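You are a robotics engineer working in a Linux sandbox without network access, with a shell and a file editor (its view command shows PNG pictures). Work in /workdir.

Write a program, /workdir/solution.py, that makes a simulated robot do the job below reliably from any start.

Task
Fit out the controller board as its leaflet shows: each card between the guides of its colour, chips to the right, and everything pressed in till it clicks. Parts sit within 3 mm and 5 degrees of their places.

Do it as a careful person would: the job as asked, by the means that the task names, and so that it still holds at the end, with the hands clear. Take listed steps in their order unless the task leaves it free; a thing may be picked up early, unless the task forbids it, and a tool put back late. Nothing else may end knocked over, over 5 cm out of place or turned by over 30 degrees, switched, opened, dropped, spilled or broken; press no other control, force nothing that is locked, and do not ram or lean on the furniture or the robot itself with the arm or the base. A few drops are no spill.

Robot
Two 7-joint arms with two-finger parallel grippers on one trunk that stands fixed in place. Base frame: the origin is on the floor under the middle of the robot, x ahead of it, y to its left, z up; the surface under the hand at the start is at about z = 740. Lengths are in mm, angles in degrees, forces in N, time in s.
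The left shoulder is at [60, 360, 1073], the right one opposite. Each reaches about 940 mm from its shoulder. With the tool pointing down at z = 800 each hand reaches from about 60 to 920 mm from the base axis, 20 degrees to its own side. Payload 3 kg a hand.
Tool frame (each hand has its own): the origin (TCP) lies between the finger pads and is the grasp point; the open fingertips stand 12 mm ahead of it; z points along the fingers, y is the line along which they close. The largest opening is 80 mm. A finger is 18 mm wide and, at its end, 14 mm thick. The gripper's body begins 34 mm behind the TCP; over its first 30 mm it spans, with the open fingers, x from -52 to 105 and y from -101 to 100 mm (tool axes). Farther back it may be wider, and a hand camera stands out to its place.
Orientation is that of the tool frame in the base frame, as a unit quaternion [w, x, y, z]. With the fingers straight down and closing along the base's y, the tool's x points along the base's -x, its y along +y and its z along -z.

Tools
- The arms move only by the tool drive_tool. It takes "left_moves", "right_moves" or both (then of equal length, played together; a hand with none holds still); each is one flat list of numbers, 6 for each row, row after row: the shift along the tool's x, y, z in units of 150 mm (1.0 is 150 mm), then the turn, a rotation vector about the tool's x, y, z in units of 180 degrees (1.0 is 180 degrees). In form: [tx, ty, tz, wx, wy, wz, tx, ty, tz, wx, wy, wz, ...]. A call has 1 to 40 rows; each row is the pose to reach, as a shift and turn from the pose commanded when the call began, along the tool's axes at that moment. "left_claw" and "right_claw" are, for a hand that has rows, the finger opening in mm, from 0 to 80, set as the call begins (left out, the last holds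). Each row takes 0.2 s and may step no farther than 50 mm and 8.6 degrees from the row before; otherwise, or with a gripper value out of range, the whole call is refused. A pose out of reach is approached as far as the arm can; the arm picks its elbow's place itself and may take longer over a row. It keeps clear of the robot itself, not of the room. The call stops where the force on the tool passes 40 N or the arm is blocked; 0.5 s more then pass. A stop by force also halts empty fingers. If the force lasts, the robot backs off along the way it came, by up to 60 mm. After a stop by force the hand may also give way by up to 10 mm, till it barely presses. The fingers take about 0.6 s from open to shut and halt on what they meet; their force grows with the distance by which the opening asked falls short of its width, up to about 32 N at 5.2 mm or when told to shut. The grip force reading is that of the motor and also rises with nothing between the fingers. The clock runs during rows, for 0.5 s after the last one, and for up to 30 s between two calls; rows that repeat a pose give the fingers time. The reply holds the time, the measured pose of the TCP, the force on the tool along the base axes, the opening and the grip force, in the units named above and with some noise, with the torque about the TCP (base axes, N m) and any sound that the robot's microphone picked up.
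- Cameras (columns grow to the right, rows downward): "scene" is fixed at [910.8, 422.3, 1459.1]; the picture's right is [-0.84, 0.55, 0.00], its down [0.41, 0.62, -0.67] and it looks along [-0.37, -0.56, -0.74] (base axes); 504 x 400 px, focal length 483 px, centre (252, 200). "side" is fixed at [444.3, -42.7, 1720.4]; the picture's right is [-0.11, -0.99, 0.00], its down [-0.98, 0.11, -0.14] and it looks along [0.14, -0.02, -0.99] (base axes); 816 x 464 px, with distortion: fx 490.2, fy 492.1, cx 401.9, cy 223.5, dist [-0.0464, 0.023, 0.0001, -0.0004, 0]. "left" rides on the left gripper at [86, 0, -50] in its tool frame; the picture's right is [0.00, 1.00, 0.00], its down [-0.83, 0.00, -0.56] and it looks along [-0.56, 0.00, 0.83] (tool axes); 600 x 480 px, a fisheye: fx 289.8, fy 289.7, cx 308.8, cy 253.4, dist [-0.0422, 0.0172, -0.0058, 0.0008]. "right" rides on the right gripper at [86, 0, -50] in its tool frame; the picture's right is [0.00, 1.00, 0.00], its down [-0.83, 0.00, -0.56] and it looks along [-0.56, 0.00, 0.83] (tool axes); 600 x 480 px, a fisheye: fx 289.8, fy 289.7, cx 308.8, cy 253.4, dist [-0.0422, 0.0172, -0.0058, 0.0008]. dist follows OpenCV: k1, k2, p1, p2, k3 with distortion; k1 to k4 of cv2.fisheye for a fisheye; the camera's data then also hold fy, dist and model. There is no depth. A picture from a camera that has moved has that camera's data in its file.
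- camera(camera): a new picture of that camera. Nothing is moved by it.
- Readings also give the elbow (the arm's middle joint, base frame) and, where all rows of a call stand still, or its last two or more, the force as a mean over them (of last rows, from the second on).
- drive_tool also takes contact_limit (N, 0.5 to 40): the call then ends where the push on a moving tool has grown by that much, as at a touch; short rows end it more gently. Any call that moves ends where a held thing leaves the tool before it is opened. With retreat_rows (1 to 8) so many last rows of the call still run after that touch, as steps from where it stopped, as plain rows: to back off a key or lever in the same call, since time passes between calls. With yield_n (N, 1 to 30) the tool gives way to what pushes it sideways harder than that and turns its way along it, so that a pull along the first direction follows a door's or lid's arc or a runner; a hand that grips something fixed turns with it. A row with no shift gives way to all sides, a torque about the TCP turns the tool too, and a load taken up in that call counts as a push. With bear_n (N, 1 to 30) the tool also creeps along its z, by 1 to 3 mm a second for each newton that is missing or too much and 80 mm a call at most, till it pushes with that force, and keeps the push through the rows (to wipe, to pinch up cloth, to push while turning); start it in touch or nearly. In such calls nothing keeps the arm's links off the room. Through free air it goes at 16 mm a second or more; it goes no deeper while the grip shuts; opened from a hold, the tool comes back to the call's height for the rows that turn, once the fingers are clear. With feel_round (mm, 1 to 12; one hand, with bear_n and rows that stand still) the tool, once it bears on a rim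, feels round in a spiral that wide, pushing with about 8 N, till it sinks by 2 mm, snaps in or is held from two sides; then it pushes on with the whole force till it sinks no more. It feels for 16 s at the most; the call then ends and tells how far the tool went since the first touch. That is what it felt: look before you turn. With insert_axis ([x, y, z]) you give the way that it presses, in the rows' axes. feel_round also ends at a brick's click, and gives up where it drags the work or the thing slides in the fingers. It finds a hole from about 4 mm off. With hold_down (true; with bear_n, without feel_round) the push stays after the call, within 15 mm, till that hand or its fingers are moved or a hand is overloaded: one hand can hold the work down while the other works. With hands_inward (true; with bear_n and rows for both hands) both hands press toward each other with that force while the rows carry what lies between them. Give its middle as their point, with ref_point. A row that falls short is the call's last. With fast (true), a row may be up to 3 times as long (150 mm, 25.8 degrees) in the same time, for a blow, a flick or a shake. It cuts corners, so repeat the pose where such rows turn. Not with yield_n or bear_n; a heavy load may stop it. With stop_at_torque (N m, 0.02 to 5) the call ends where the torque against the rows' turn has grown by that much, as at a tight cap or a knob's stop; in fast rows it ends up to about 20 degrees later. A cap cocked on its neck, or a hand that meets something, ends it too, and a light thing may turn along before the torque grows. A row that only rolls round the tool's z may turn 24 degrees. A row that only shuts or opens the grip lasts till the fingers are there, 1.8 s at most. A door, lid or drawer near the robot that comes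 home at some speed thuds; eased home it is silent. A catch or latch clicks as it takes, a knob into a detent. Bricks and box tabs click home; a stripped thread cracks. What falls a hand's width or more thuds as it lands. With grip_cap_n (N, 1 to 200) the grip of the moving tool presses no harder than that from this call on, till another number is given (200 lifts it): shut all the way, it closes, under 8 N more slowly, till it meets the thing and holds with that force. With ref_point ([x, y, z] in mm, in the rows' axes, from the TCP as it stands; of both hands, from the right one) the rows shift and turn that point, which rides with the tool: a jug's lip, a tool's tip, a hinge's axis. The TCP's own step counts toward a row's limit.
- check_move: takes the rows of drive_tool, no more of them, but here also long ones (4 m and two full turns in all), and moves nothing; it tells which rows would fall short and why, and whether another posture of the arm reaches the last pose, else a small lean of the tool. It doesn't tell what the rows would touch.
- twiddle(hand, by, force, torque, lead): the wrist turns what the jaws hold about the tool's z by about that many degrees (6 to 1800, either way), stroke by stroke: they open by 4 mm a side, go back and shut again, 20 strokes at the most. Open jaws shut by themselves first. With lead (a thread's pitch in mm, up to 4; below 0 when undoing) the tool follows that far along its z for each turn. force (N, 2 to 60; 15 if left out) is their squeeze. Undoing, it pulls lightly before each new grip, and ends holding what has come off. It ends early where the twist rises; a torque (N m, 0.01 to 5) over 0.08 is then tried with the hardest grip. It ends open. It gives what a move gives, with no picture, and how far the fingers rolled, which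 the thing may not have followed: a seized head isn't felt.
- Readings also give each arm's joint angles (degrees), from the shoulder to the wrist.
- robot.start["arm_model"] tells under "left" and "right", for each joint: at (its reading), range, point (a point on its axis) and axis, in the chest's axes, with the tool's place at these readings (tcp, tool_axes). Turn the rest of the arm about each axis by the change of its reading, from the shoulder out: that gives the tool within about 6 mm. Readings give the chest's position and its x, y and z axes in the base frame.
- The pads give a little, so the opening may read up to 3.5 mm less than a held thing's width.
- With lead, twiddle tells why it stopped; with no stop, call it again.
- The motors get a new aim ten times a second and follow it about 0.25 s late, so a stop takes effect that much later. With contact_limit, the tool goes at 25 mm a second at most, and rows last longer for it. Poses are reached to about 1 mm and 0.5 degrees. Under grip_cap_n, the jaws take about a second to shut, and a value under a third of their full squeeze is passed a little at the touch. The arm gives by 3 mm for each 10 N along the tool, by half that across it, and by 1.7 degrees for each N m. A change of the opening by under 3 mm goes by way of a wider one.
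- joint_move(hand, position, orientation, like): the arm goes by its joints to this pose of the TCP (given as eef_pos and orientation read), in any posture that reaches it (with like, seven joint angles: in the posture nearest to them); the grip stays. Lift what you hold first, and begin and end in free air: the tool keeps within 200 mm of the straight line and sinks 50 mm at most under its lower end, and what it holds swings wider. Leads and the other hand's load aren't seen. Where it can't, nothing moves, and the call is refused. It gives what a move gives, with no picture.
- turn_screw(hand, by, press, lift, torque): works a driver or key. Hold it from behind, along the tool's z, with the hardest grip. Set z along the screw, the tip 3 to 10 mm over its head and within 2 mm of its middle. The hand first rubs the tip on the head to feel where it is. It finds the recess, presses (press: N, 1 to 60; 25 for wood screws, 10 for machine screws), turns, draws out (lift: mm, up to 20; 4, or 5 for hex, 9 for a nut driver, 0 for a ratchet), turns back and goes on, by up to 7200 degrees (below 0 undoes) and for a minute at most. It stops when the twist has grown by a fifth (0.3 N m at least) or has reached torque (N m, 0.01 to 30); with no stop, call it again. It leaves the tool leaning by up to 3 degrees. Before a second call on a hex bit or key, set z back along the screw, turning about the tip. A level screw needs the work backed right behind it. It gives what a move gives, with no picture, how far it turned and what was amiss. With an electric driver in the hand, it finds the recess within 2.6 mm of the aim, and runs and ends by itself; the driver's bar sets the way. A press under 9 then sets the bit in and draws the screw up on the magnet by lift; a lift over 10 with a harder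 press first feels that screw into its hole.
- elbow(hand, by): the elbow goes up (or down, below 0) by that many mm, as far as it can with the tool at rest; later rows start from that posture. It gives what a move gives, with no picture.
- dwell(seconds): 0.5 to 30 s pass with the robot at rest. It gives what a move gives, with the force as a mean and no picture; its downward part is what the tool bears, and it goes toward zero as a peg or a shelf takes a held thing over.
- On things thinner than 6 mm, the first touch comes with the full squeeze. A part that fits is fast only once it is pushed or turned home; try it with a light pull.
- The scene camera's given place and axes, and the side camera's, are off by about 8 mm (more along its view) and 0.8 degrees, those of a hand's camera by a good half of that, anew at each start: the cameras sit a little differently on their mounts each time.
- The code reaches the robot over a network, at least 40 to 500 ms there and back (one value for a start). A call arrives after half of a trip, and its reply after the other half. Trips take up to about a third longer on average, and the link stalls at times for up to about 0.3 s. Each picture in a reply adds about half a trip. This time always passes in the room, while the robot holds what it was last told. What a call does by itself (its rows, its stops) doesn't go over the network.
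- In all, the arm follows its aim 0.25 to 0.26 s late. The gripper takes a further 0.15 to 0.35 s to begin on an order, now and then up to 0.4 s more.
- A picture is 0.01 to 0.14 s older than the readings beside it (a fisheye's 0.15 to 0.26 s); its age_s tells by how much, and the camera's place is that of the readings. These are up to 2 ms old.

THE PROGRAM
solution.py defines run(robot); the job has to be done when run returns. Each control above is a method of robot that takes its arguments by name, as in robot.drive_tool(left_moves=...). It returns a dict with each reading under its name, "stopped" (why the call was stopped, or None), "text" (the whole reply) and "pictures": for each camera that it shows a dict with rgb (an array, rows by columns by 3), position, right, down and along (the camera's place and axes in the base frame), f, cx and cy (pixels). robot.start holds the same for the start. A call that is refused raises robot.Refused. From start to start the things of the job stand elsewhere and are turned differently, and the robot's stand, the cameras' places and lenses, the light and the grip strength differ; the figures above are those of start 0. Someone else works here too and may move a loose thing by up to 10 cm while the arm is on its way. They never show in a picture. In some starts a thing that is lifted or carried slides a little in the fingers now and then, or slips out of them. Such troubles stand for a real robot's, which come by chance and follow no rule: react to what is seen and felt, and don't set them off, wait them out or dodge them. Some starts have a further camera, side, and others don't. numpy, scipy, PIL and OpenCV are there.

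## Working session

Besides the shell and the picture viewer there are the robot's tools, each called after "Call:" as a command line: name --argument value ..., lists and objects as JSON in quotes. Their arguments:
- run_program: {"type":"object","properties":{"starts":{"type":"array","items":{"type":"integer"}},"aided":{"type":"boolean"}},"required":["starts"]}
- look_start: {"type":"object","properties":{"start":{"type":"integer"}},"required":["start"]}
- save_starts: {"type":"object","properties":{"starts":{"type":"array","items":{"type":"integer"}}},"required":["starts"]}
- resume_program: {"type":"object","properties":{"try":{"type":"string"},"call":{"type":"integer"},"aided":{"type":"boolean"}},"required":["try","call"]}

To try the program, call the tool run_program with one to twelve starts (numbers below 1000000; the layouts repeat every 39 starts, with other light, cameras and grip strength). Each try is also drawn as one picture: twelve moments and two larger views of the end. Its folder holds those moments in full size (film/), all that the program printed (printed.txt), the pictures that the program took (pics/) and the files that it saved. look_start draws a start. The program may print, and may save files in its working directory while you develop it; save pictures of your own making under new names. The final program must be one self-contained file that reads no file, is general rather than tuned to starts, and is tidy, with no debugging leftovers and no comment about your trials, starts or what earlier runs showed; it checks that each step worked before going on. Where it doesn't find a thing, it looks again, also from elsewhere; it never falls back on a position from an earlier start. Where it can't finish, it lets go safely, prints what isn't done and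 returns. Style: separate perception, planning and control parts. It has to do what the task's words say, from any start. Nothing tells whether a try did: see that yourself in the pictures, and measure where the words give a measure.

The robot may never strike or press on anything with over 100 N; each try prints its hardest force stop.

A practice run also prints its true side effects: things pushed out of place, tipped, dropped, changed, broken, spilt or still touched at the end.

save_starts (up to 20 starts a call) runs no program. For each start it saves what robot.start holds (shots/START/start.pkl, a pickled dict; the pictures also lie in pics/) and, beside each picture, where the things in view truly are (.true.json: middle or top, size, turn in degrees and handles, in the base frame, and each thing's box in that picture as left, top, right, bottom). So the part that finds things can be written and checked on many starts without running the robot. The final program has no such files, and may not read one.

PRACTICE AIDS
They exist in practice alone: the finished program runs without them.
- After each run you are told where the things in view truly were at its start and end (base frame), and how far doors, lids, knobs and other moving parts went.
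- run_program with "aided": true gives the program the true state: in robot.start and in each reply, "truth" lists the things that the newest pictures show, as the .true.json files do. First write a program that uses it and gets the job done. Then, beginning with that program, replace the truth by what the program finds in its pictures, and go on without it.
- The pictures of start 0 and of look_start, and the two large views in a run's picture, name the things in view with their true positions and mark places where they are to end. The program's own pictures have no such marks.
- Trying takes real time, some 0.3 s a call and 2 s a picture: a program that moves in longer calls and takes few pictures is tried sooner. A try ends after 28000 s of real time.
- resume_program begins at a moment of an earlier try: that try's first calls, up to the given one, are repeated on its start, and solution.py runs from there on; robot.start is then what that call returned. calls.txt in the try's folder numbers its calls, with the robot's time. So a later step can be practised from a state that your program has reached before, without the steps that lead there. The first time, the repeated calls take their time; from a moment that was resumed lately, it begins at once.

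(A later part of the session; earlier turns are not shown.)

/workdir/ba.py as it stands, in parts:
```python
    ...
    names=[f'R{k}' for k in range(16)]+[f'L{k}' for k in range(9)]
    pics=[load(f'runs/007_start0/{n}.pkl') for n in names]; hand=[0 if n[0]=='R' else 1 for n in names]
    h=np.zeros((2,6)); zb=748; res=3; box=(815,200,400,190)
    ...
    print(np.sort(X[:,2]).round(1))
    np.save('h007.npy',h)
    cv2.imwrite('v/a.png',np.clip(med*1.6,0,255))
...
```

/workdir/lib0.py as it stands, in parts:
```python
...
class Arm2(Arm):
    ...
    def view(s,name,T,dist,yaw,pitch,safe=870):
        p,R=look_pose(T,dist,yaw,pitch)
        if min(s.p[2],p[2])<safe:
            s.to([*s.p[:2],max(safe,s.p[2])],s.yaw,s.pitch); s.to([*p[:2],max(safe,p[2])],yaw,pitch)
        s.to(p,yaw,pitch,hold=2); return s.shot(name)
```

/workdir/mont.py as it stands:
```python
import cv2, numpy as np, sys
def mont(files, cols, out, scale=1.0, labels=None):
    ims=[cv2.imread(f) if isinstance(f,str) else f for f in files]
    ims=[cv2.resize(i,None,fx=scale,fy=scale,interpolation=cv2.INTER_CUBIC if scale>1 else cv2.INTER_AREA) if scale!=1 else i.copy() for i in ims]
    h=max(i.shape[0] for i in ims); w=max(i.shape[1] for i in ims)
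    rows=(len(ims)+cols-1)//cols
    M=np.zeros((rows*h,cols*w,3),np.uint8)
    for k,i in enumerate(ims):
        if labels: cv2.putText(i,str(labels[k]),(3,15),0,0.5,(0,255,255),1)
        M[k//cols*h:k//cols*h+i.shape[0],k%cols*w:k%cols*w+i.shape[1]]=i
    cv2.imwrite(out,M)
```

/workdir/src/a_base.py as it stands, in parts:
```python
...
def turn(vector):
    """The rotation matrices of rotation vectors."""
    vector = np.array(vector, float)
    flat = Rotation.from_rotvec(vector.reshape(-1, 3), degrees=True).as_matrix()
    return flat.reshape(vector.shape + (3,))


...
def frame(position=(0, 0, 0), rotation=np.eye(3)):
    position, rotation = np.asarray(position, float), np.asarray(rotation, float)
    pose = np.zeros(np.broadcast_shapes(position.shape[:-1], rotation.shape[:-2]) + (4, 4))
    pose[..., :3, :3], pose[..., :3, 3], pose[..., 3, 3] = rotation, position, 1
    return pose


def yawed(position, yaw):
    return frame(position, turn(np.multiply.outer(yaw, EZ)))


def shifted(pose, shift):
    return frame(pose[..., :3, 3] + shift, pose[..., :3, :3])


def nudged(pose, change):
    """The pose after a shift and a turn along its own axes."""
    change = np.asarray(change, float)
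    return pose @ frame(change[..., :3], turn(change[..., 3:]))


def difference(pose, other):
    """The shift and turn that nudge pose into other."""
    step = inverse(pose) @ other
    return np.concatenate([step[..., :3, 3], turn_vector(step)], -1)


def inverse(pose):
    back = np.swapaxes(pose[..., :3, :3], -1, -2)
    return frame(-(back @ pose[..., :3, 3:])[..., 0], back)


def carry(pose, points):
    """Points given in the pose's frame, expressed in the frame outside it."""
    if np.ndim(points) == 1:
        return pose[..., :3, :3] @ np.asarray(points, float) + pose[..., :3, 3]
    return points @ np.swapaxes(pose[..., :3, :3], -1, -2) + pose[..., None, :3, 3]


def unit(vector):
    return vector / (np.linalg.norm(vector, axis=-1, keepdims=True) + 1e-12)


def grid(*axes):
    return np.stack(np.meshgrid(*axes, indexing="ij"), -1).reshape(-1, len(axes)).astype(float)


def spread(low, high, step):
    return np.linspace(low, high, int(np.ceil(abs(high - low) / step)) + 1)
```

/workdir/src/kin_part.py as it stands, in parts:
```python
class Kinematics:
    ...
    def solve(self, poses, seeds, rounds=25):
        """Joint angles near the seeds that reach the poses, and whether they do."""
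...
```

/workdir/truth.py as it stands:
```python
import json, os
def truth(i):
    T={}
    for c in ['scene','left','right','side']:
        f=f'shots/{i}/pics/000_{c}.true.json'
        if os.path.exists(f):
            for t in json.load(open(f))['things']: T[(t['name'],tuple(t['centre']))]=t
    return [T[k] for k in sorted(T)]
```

View /workdir/v/a.png

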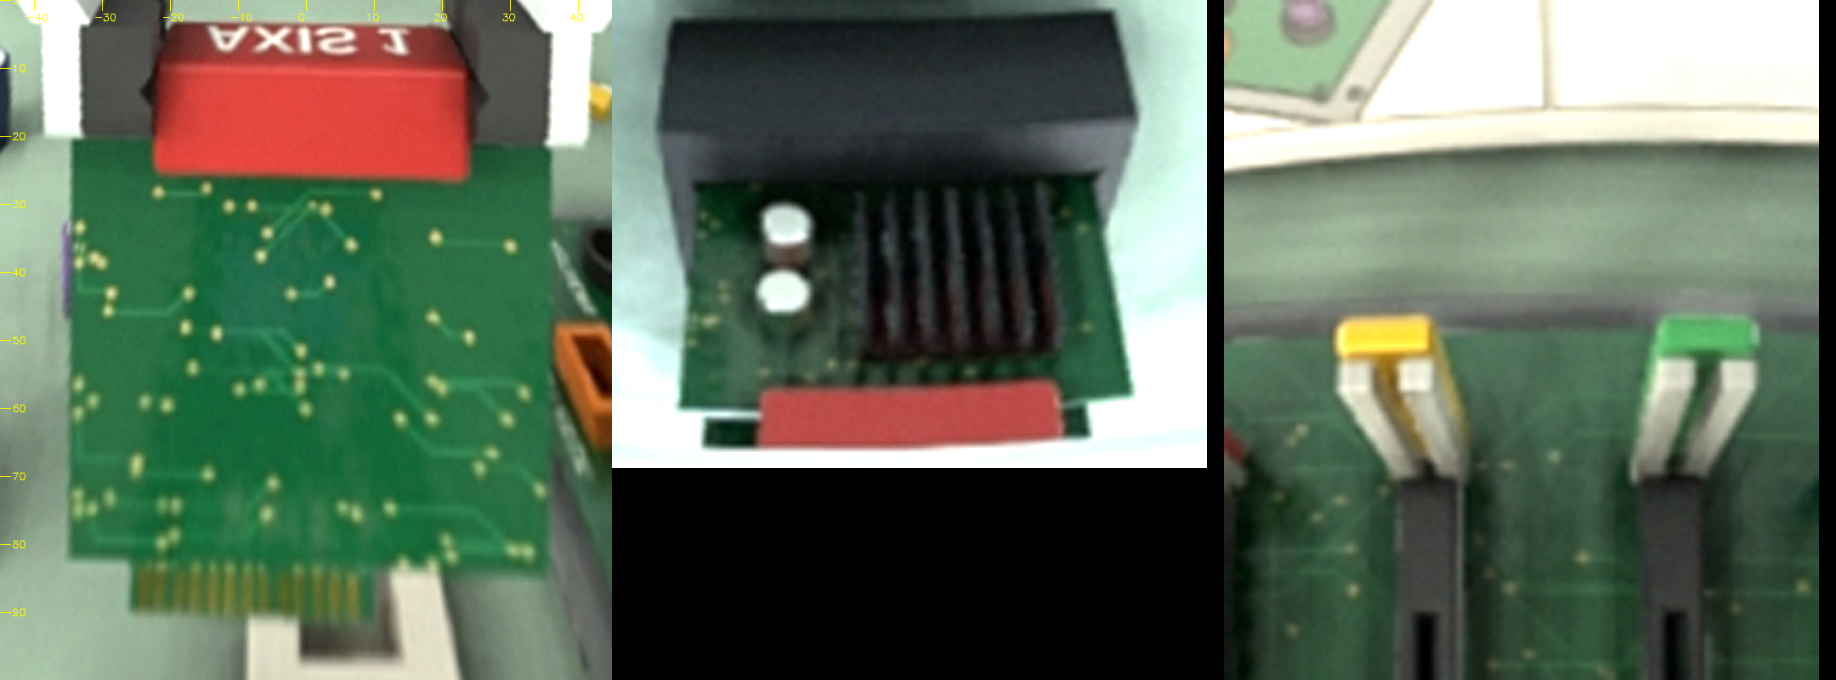

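```bash
cd /workdir; cat > src/b_shapes.py <<'EOF'
# ======================================================================================
# Shapes: the things of the job and the hand, built of boxes and upright cylinders
# ======================================================================================

TABLE = 740.0
MATERIALS = ("table", "circuit", "grey", "black", "white", "yellow", "orange", "red", "green", "blue",
             "purple", "navy", "brass", "unknown")
GROUND, UNKNOWN = MATERIALS.index("table"), MATERIALS.index("unknown")


@dataclass
class Solids:
    pose: np.ndarray
    half: np.ndarray
    round: np.ndarray
    material: np.ndarray

    def at(self, pose):
        return Solids(pose @ self.pose, self.half, self.round, self.material)

    def cast(self, origin, rays):
        """For rays from one point: how far the first solid is, and its material (-1 for none)."""
        offset = self.pose[:, :3, 3] - origin
        clear = (offset ** 2).sum(1) - (self.half ** 2).sum(1)
        ray, solid = np.nonzero(rays @ offset.T > np.where(clear > 0, np.sqrt(np.abs(clear)), -np.inf))
        start = -np.einsum("si,sij->sj", offset, self.pose[:, :3, :3])
        way = np.einsum("ni,nij->nj", rays[ray], self.pose[solid, :3, :3])
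        reach = pierce(start[solid], way, self.half[solid], self.round[solid])
        hits = np.flatnonzero(np.isfinite(reach))
        hits = hits[np.argsort(-reach[hits])]
        distance, material = np.full(len(rays), np.inf), np.full(len(rays), -1)
        distance[ray[hits]], material[ray[hits]] = reach[hits], self.material[solid[hits]]
        return distance, material

    def lattice(self, step, inset=0.0, skin=False):
        """Points that fill the solids or cover their skin, and each point's material."""
        points, materials = [], []
        for pose, half, is_round, material in zip(self.pose, self.half, self.round, self.material):
            half = np.maximum(half - inset, 0)
            local = grid(*(spread(-h, h, step) for h in half))
            if skin:
                local = local[(np.abs(local) >= half - 1e-6).any(1)]
            if is_round:
                local[:, :2] = unit(local[:, :2]) * np.abs(local[:, :2]).max(1, keepdims=True)
            points.append(carry(pose, local))
            materials.append(np.full(len(local), material))
        return np.vstack(points), np.concatenate(materials)

    def outline(self, step):
        """Points on the edges: place, direction, the normals of both faces, material and smoothness."""
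        rows = []
        for pose, half, is_round, material in zip(self.pose, self.half, self.round, self.material):
            local = []
            if is_round:
                for angle in range(0, 360, 15):
                    out, before, after = turn(np.outer([angle, angle - 7.5, angle + 7.5], EZ)) @ EX
                    local += [(out * half + up * half, np.cross(EZ, out), out, up, 0) for up in (EZ, -EZ)]
                    local += [(out * half + z * EZ, EZ, before, after, 1) for z in stations(half[2], step)]
            else:
                for i, a, b in itertools.product(range(3), (-1, 1), (-1, 1)):
                    along, first, second = np.roll(np.eye(3), -i, 0) * [[1], [a], [b]]
                    local += [((first + second) * half + s * along, along, first, second, 0)
                              for s in stations(half[i], step)]
            rows += [[*carry(pose, point), *(np.array(ways) @ pose[:3, :3].T).ravel(), material, smooth]
                     for point, *ways, smooth in local]
        return np.array(rows)


def stations(half, step):
    """Places along an edge, short of its corners."""
    if half < 2:
        return []
    count = int(np.ceil((2 * half - 2) / step))
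    return (np.arange(count) + 0.5) / count * (2 * half - 2) - half + 1


def pierce(start, way, half, is_round):
    """How far rays go before they enter a box or cylinder, all in that solid's own frame."""
    way = np.where(np.abs(way) < 1e-9, 1e-9, way)
    middle, span = -start / way, half / np.abs(way)
    enter, leave = (middle - span).max(-1), (middle + span).min(-1)
    square = (way[..., :2] ** 2).sum(-1)
    middle = -(start * way)[..., :2].sum(-1) / square
    room = half[..., 0] ** 2 - ((start + middle[..., None] * way)[..., :2] ** 2).sum(-1)
    span = np.sign(room) * np.sqrt(np.abs(room) / square)
    enter = np.where(is_round, np.maximum(enter, middle - span), enter)
    leave = np.where(is_round, np.minimum(leave, middle + span), leave)
    return np.where((enter < leave) & (enter > 0), enter, np.inf)


def box(material, size, heights, at=(0, 0), is_round=False):
    return Solids(frame([[*at, np.mean(heights)]]), np.array([[*size, heights[1] - heights[0]]]) / 2,
                  np.array([is_round]), np.array([MATERIALS.index(material)]))


def cylinder(material, radius, heights, at=(0, 0)):
    return box(material, (2 * radius, 2 * radius), heights, at, True)


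def hole(size, height, at, is_round=False, material="black"):
    """An opening in a face at this height, as the eye sees it."""
    return box(material, size, (height - 0.1, height + 0.1), at, is_round)


def join(groups):
    return Solids(*(np.concatenate(values) for values in zip(*(vars(group).values() for group in groups))))


class Shape:
    """A rigid thing. Its frame lies under its middle, with z upward and x along its longer side.

    The first solid is the one to grip. A turn about z by 360 / turns leaves the shape as it is.
    """

    def __init__(self, solids, turns=1, rests=(), entry=0.0, step=3.0):
        self.solids, self.turns, self.entry = join(solids), turns, entry
        self.body, self.half = self.solids.pose[0, :3, 3], self.solids.half[0]
        self.colour = self.solids.material[0]
        self.edges = self.solids.outline(step)
        self.skin = self.solids.lattice(max(step, 4), skin=True)[0]
        self.core, self.core_material = self.solids.lattice(max(step, 6), inset=1)
        self.rests = [frame((0, 0, 0), turn(rest)) for rest in rests]

    def resting(self, rest, place, yaw):
        """The pose on the table, with the body over the place."""
        pose = yawed((*place, TABLE), yaw) @ rest
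        body = carry(rest, self.body)
        return shifted(pose, pose[..., :3, :3] @ rest[:3, :3].T @ [*-body[:2], -carry(rest, self.skin)[:, 2].min()])


UPRIGHT, INVERTED = (0, 0, 0), (180, 0, 0)
ON_FACE, ON_BACK, ON_END = (90, 0, 0), (-90, 0, 0), (0, 90, 0)


def card_shape(colour):
    chips = [box("black", (30, 3), (28, 58), (0, -2.3))] if colour == "white" else [
        box("black", (32, 9), (28, 60), (-8, -5.3))]
    return Shape([box(colour, (44, 13), (69, 84)), box("circuit", (70, 1.6), (8, 70)),
                  box("brass", (36, 1.6), (0, 8), (-8.5, 0))] + chips, 1, (ON_FACE, ON_BACK), entry=44, step=4)


def plug_shape(colour, length, loop):
    return Shape([box(colour, (length, 14), (11, 28)), box(colour, (length - 3.5, 9.5), (0, 11)),
                  box("black", (loop, 3), (35, 38))]
                 + [box("black", (3, 3), (28, 35), (side * (loop - 3) / 2, 0)) for side in (-1, 1)],
                 2, (UPRIGHT, ON_FACE, ON_END), entry=10)


def can_shape(colour, radius, height, entry):
    return Shape([cylinder(colour, radius, (0, height)), hole((1.7 * radius,) * 2, height, (0, 0), True, "white")],
                 24, (UPRIGHT, ON_FACE, INVERTED), entry)


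CARD_COLOURS = ("white", "red", "yellow", "green", "blue")
SHAPES = {f"{colour} card": card_shape(colour) for colour in CARD_COLOURS}
SHAPES.update({
    "relay": Shape([box("white", (28, 21), (11, 44))]
                   + [box("brass", (6, 1), (0, 11), at) for at in grid((-8.5, 8.5), (-7, 7))],
                   2, (UPRIGHT, ON_FACE, ON_END, INVERTED), entry=10.5),
    "memory cell": can_shape("purple", 8.5, 34, entry=7),
    "capacitor": can_shape("navy", 15, 46, entry=10),
    "fuse": Shape([box("yellow", (29, 9), (10, 30))]
                  + [box("white", (8, 1.2), (0, 10), (x, 0)) for x in (-8.5, 8.5)],
                  2, (ON_FACE, ON_END, INVERTED), entry=10.5),
    "orange plug": plug_shape("orange", 21, 11),
    "green plug": plug_shape("green", 33, 25),
})

CARD_SLOTS = [(18, 145 - 36 * i) for i in range(5)]
RELAY_SOCKETS, FUSE_SOCKETS = [(43, -48), (43, -95)], [(-6, -48), (-6, -95)]
CELL_SOCKET, CAPACITOR_SOCKET, ORANGE_SOCKET, GREEN_SOCKET = (-25, -143), (40, -143), (-55, -98), (-55, -40)

# The leaflet's steps: what goes in, and its pose on the board when it has clicked home.
STEPS = [(f"{colour} card", frame((*at, 15))) for colour, at in zip(CARD_COLOURS, CARD_SLOTS)]
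STEPS += [("relay", frame((*at, 15))) for at in RELAY_SOCKETS]
STEPS += [("memory cell", frame((*CELL_SOCKET, 13))), ("capacitor", frame((*CAPACITOR_SOCKET, 13)))]
STEPS += [("fuse", frame((*at, 15))) for at in FUSE_SOCKETS]
STEPS += [("orange plug", yawed((*ORANGE_SOCKET, 15), 90)), ("green plug", yawed((*GREEN_SOCKET, 15), 90))]


def board_shape():
    solids = [box("circuit", (150, 340), (9, 12)), box("grey", (164, 364), (0, 4))]
    for colour, (x, y) in zip(CARD_COLOURS, CARD_SLOTS):
        solids += [box("black", (61, 9), (12, 24), (x, y))]
        solids += [box(colour, (4.5, 11), (12, 66), (x + dx, y)) for dx in (-38, 38)]
        solids += [box("white", (4, 4), (12, 66), at) for at in grid((-33.7, 33.7), (-3.5, 3.5)) + (x, y)]
    for at in RELAY_SOCKETS:
        solids += [box("black", (31, 25.5), (12, 25.4), at)]
    for at in FUSE_SOCKETS:
        solids += [box("black", (32, 13.5), (12, 25.4), at)]
    solids += [cylinder("black", 12, (12, 20), CELL_SOCKET), cylinder("white", 18.5, (12, 23), CAPACITOR_SOCKET),
               hole((30.6, 30.6), 23, CAPACITOR_SOCKET, True, "brass"),
               box("orange", (18, 26.5), (12, 25), ORANGE_SOCKET), hole((11, 19), 25, ORANGE_SOCKET),
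               box("green", (18, 38), (12, 25), GREEN_SOCKET), hole((11, 31), 25, GREEN_SOCKET)]
    return Shape(solids, step=6)


BLOCK_POCKETS, BLOCK_SLOTS = (58.75, 11.75), (-28.6, -62.7)
STAND_SLOTS = (-72, -36, 0, 36, 72)
SHAPES.update({
    "board": board_shape(),
    "block": Shape([box("white", (50, 157.4), (0, 15))] + [hole((25, 17), 15, (0, y)) for y in BLOCK_POCKETS]
                   + [hole((26.4, 2.6), 15, (0, y)) for y in BLOCK_SLOTS], step=5),
    "stand": Shape([box("black", (82, 180), (0, 27))], 2, step=6),
    "leaflet": Shape([box("unknown", (2, 420), (0, 297), (1, 0))], step=12),
})


def hand_solids(opening):
    """The two fingers, and the rest of the hand, in the tool frame."""
    fingers = [box("unknown", (18, thick), heights, (0, side * (opening + thick) / 2)) for side in (-1, 1)
               for thick, heights in ((14, (-3, 12)), (16, (-7, -3)), (18.5, (-11, -7)), (21.5, (-16, -11)),
                                      (25, (-34, -16)))]
    rest = [box("unknown", (44, 204), (-55, -34)), box("unknown", (64, 206), (-100, -55)),
            box("unknown", (26, 34), (-85, -46), (-40, 0)), box("unknown", (20, 32), (-85, -50), (88, 0)),
            box("unknown", (82, 32), (-95, -62), (71, 0)), cylinder("unknown", 50, (-150, -100))]
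    return join(fingers), join(rest)
EOF
cat > src/c_view.py <<'EOF'
# ======================================================================================
# Perception
# ======================================================================================

class Lens:
    """Directions to pixels and back, for a fisheye or a pinhole camera."""

    def __init__(self, picture):
        self.size = np.array(picture["rgb"].shape[1::-1])
        self.focal = np.array([picture["f"], picture.get("fy", picture["f"])])
        self.centre = np.array([picture["cx"], picture["cy"]])
        k = list(picture.get("dist", [0] * 5))
        fisheye = picture.get("model") == "fisheye"
        self.angles = np.linspace(0, 1.04 if fisheye else 0.85, 500)
        plain = self.angles if fisheye else np.tan(self.angles)
        self.radii = plain * np.polyval((k if fisheye else k[:2])[::-1] + [1], plain ** 2)

    def project(self, points):
        """Pixels of points in the camera's frame; those out of the field of view land far outside."""
        aside = np.hypot(points[..., 0], points[..., 1]) + 1e-9
        radius = np.interp(np.arctan2(aside, points[..., 2]), self.angles, self.radii, right=50)
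        return self.centre + self.focal * points[..., :2] * (radius / aside)[..., None]

    def rays(self, pixels):
        plane = (pixels - self.centre) / self.focal
        angle = np.interp(np.linalg.norm(plane, axis=-1, keepdims=True), self.radii, self.angles)
        return np.concatenate([unit(plane) * np.sin(angle), np.cos(angle)], -1)

    def shows(self, pixels, border=2):
        return ((pixels >= border) & (pixels <= self.size - 1 - border)).all(-1)


class View:
    """One picture, the place it was taken from and the hand that stands in it."""

    def __init__(self, picture, camera, number, tool=None, opening=0.0):
        self.camera, self.number, self.tool = camera, number, tool
        self.lens = Lens(picture)
        left, _, right = np.linalg.svd(np.transpose([picture["right"], picture["down"], picture["along"]]))
        self.stated = frame(picture["position"], left @ right)
        self.pose, self.wobble = self.stated, np.zeros(6)
        self.rgb = np.ascontiguousarray(picture["rgb"], np.uint8)
        self.hand = [] if tool is None else [hand_solids(opening - 1)[0].at(tool),
                                             box("unknown", (44, 204), (-55, -32)).at(tool)]
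        self.tones = None

    @property
    def eye(self):
        return self.pose[:3, 3]

    def project(self, points):
        return self.lens.project((points - self.eye) @ self.pose[:3, :3])

    def rays(self, pixels):
        return self.lens.rays(pixels) @ self.pose[:3, :3].T

    def colours(self, pixels):
        rows = pixels.reshape(len(pixels), -1, 2).astype(np.float32)
        found = cv2.remap(self.rgb.astype(np.float32), rows, None, cv2.INTER_CUBIC, borderMode=cv2.BORDER_REPLICATE)
        return found.reshape(pixels.shape[:-1] + (3,))

    def cast(self, solids, rays):
        """What lies first along each ray, the table included: its distance and material."""
        distance, material = join(solids + self.hand).cast(self.eye, rays)
        ground = (TABLE - self.eye[2]) / np.minimum(rays[:, 2], -1e-6)
        return np.minimum(distance, ground), np.where(distance < ground, material, GROUND)
EOF
cat > build.py <<'EOF'
import glob,sys
def source(skip=()):
    return '\n\n'.join(open(f).read().strip('\n')+'\n' for f in sorted(glob.glob('/workdir/src/[a-z]_*.py')) if not any(s in f for s in skip))
if __name__=='__main__':
    s=source()
    for f in sys.argv[1:]: s+='\n\n'+open(f).read()
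    open('/workdir/solution.py','w').write(s)
EOF
cat > dev.py <<'EOF'
import pickle,time,json,glob,os,sys
sys.path.insert(0,'/workdir')
for _f in sorted(glob.glob('/workdir/src/[a-z]_*.py')): exec(compile(open(_f).read(),_f,'exec'))
from mont import mont
from truth import truth
np.set_printoptions(suppress=True,precision=2,linewidth=200)
MOUNT=frame([86,0,-50],np.transpose([[0,1,0],[-.8274,0,-.5617],[-.5617,0,.8274]]))
def load(f): return pickle.load(open(f,'rb'))
def hview(pic,hand,n,opening=80):
    v=View(pic,hand,n); return View(pic,hand,n,v.stated@inverse(MOUNT),opening)
def draw(v,things,scale=2,gain=1.4,occl=()):
    im=cv2.resize(np.clip(v.rgb[...,::-1]*gain,0,255).astype(np.uint8),None,fx=scale,fy=scale,interpolation=cv2.INTER_CUBIC)
    S=[s.solids.at(p) for s,p in things]+list(occl)
    for s,p in things:
        E=s.edges; P=carry(p,E[:,:3]); d=P-v.eye; r=np.linalg.norm(d,axis=1); dist,_=v.cast(S,d/r[:,None])
        a=np.einsum('ni,ni->n',E[:,6:9]@p[:3,:3].T,d)<0; b=np.einsum('ni,ni->n',E[:,9:12]@p[:3,:3].T,d)<0
        ok=(dist>r-1)&np.where(E[:,13]>0,a^b,a|b)
        for u in v.project(P[ok]): cv2.circle(im,tuple(np.clip(((u+.5)*scale-.5)*16,-1e6,1e6).astype(int).tolist()),14,(255,0,255),-1,cv2.LINE_AA,4)
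    return im
EOF
python -c "
from dev import *
C=load('cal007.pkl')
th=[(SHAPES['board'],frame([720.1,-9.7,740])),(SHAPES['block'],frame([575.2,-118.25,740])),(SHAPES['stand'],yawed([558,74.6,740],1)),(SHAPES['leaflet'],yawed([931,-19,873],2)@frame([0,0,0],turn([0,27,0]))@frame([0,0,-148.5]))]
t=time.time()
mont([draw(hview(C[n],'r',0),th,1.55) for n in ['R6','R15','L3','L7']],2,'v/a.png'); print(time.time()-t,len(SHAPES['board'].edges))
"
```

```text
0.24129128456115723 2832
```

View /workdir/v/a.png

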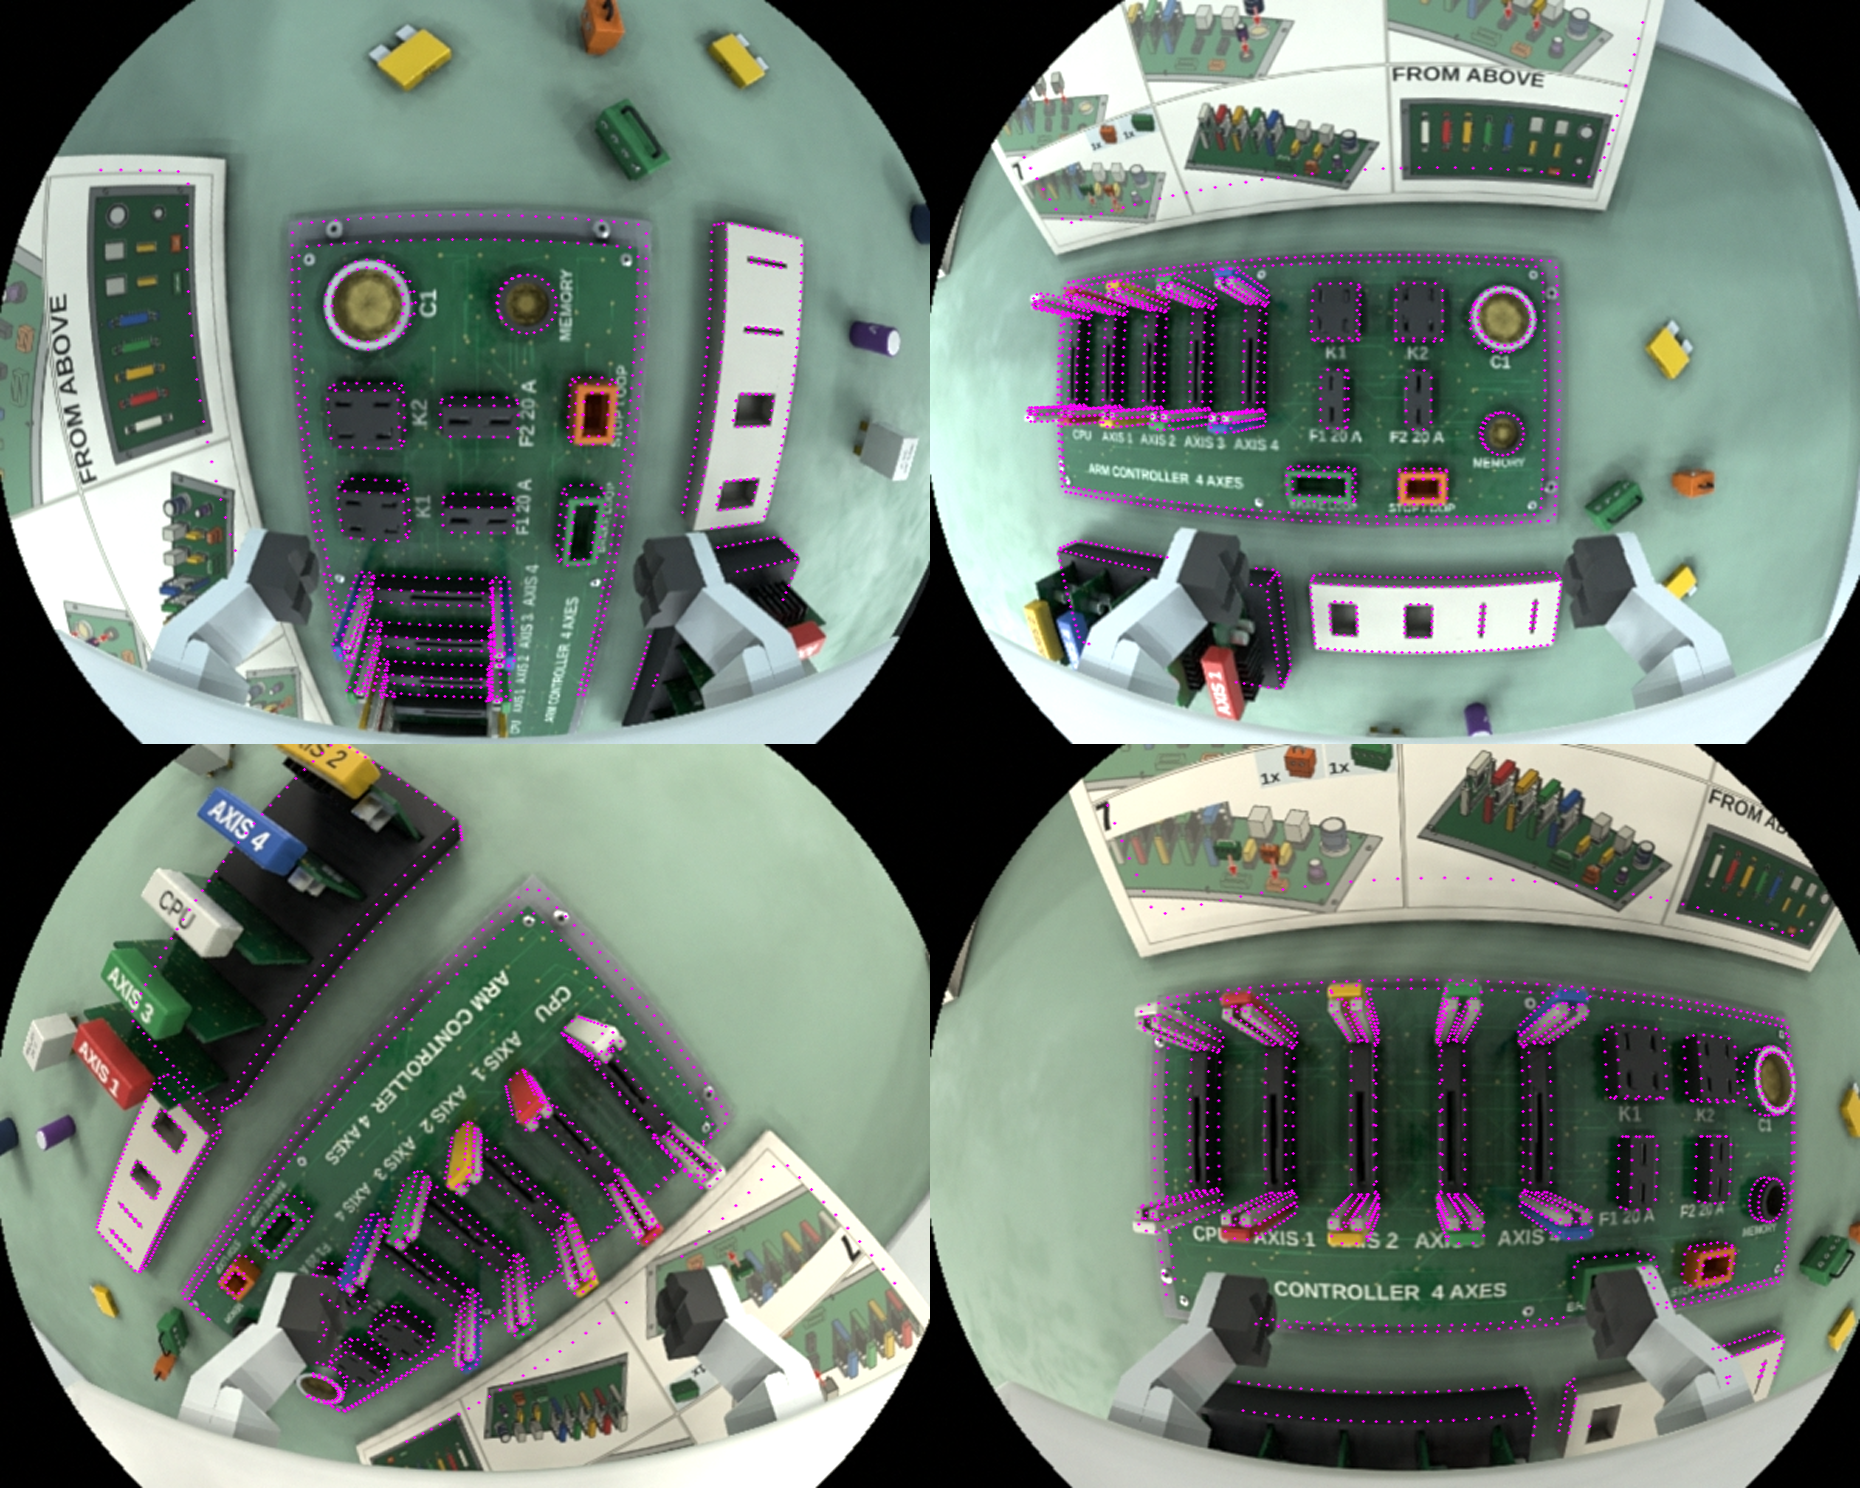

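```bash
cd /workdir; cat > src/d_edges.py <<'EOF'
def match_edges(view, shape, pose, others, near, sweep=0):
    """Seek each visible edge point of a shape along its normal in the picture.

    With sweep, the outline is first slid as a whole by up to so many pixels. Returns the points, how
    their pixels move across the edge per mm, how many pixels off the edges were found, and weights.
    """
    edges, rotation = shape.edges, pose[:3, :3]
    points = carry(pose, edges[:, :3])
    sight = points - view.eye
    first, second = (np.einsum("ni,ni->n", edges[:, k:k + 3] @ rotation.T, sight) < 0 for k in (6, 9))
    keep = np.where(edges[:, 13] > 0, first ^ second, first | second) & view.lens.shows(view.project(points), 6)
    distance = np.linalg.norm(sight[keep], axis=1)
    keep[keep] = view.cast(others + [shape.solids.at(pose)], unit(sight[keep]))[0] > distance - 1
    if keep.sum() < 4:
        return np.zeros((0, 3)), np.zeros((0, 3)), np.zeros(0), np.zeros(0)
    points, pixels = points[keep], view.project(points[keep])
    motion = np.stack([view.project(points + 0.01 * axis) - pixels for axis in np.eye(3)], -1) / 0.01
    along = unit(np.einsum("nij,nj->ni", motion, edges[keep, 3:6] @ rotation.T))
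    normal = along[:, ::-1] * [1, -1]
    offsets = np.arange(-2 * (near + sweep) - 3, 2 * (near + sweep) + 4) / 2
    line = pixels[:, None] + offsets[:, None] * normal[:, None]
    profile = view.colours(line[:, :, None] + np.array([-0.7, 0.7])[:, None] * along[:, None, None]).mean(2)
    slope = np.linalg.norm(profile[:, 2:] - profile[:, :-2], axis=-1)
    contrast = slope / (np.linalg.norm(profile[:, 1:-1], axis=-1) + 40)
    strength, offsets = contrast / (contrast + 0.1), offsets[1:-1]
    rows, expected = np.arange(len(points)), np.zeros(len(points))
    if sweep:
        shifts = grid(*[np.arange(-sweep, sweep + 0.1, 1.0)] * 2)
        across = shifts[np.linalg.norm(shifts, axis=1) <= sweep] @ normal.T
        expected = across[strength[rows, np.rint(2 * (across - offsets[0])).astype(int)].sum(1).argmax()]
    crest = (slope[:, 1:-1] >= slope[:, :-2]) & (slope[:, 1:-1] > slope[:, 2:])
    merit = crest * strength[:, 1:-1] * np.exp(-((offsets[1:-1] - expected[:, None]) / near) ** 2)
    best = merit.argmax(1) + 1
    before, top, after = (slope[rows, best + k] for k in (-1, 0, 1))
    found = offsets[best] + np.clip((after - before) / (4 * (2 * top - before - after) + 1e-6), -0.25, 0.25)
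    weight = strength[rows, best] ** 2 * (merit.max(1) > 0.05) * (np.abs(found - expected) <= near)
    return points, np.einsum("ni,nij->nj", normal, motion), found, weight


def twist_rates(pose, points, gradient):
    """How far the pixels move across their edges as the points are nudged along with this pose."""
    turning = np.radians(np.cross(points - pose[:3, 3], gradient))
    return np.hstack([gradient @ pose[:3, :3], turning @ pose[:3, :3]])


def robust_step(rates, found, weight, offset, sigma, scale):
    """Least squares that shrugs off false edges and keeps the unknowns near their expected values."""
    residual = np.zeros(len(found))
    for _ in range(4):
        weighted = rates.T * (weight / (1 + (residual / scale) ** 2))
        step = np.linalg.solve(weighted @ rates + np.diag(sigma ** -2.0), weighted @ found - offset * sigma ** -2.0)
        residual = found - rates @ step
    return step
EOF
cat > t_cal.py <<'EOF'
from dev import *
def calibrate(views,board,mounts,stages=((3,18),(3,6),(2,3),(2,0),(2,0))):
    shape=SHAPES['board']; prior=frame([*board[:2,3],TABLE]); cams=sorted({v.camera for v in views})
    n=6*(1+len(cams)+len(views))
    sigma=np.r_[[50,50,1,.3,.3,10],[5,5,5,.7,.7,.7]*len(cams),[.15,.15,.15,.04,.04,.04]*len(views)]
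    for near,sweep in stages:
        J=[];F=[];W=[]
        for k,v in enumerate(views):
            v.pose=nudged(v.stated,mounts[v.camera]+v.wobble)
            P,g,f,w=match_edges(v,shape,board,[],near,sweep)
            j=np.zeros((len(f),n)); j[:,:6]=twist_rates(board,P,g); c=-twist_rates(v.pose,P,g)
            a=6+6*cams.index(v.camera); j[:,a:a+6]=c; a=6*(1+len(cams)+k); j[:,a:a+6]=c
            J.append(j);F.append(f);W.append(w*.3)
        J=np.vstack(J);F=np.concatenate(F);W=np.concatenate(W)
        off=np.concatenate([difference(prior,board)]+[mounts[c] for c in cams]+[v.wobble for v in views])
        s=robust_step(J,F,W,off,sigma,near/4).reshape(-1,6)
        board=nudged(board,s[0])
        for c,d in zip(cams,s[1:]): mounts[c]=mounts[c]+d
        for v,d in zip(views,s[1+len(cams):]): v.wobble=v.wobble+d
        for v in views: v.pose=nudged(v.stated,mounts[v.camera]+v.wobble)
    r=F-J@s.ravel()
    return board,np.median(abs(r[W>.05]))
if __name__=='__main__':
  for names in ([f'R{k}' for k in range(16)]+[f'L{k}' for k in range(9)],['R0','R4','R6','R9','R13','L0','L2','L4','L7'],['R1','R4','R7','R10','R14'],['L1','L3','L5','L6','L8']):
    for b0 in (yawed([727,-4,740],1.),yawed([714,-16,740],-1)):
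        views=[hview(load(f'runs/007_start0/{n}.pkl'),n[0],0) for n in names]
        m={'R':np.zeros(6),'L':np.zeros(6)}; t=time.time()
        b,r=calibrate(views,b0,m); print(difference(np.eye(4),b),m,round(r,2),round(time.time()-t,1))
  print(np.load('h007.npy'))
EOF
python t_cal.py
```

```text
[720.1   -9.46 739.75  -0.85   0.44   0.26] {'R': array([-0.62, -2.23, -3.6 , -0.32,  0.62, -0.18]), 'L': array([-3.23, -1.88, -0.22, -0.18, -0.81, -0.34])} 0.62 2.6
[719.85  -9.12 740.86  -0.02   0.27   0.12] {'R': array([ 0.17, -2.34, -0.08,  0.03,  0.12, -0.67]), 'L': array([-5.46, -2.12, -2.28, -0.41, -0.11,  0.07])} 0.46 2.7
[720.94  -9.37 739.01  -0.76   0.24   0.84] {'R': array([-2.27, -3.63, -0.88, -0.68,  0.87, -0.42]), 'L': array([-4.71, -1.47,  0.48,  0.16, -0.43, -0.91])} 0.56 0.8
[719.87  -9.   740.83  -0.01   0.26   0.1 ] {'R': array([-0.05, -2.51,  0.01, -0.04,  0.21, -0.7 ]), 'L': array([-5.45, -2.16, -2.25, -0.41, -0.13,  0.05])} 0.44 0.8
[720.96  -9.32 740.08  -0.51   0.14  -0.46] {'R': array([-0.89, -2.37, -1.87, -0.24,  0.66,  0.38]), 'L': array([0., 0., 0., 0., 0., 0.])} 0.59 0.4
[720.23  -9.43 740.7    0.08   0.06  -0.08] {'R': array([ 0.45, -2.41,  0.36,  0.02,  0.04, -0.48]), 'L': array([0., 0., 0., 0., 0., 0.])} 0.48 0.4
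[720.16  -8.61 739.8    0.07   0.14   0.19] {'R': array([0., 0., 0., 0., 0., 0.]), 'L': array([-5.25, -2.5 , -1.02, -0.41, -0.13,  0.01])} 0.42 0.5
[719.96  -8.72 740.02   0.11   0.15   0.08] {'R': array([0., 0., 0., 0., 0., 0.]), 'L': array([-5.44, -2.25, -1.31, -0.37, -0.1 ,  0.12])} 0.42 0.5
[[ 0.3  -2.05 -0.24  0.17  0.1  -0.65]
 [-5.49 -1.74 -2.66 -0.26 -0.1   0.06]]
```

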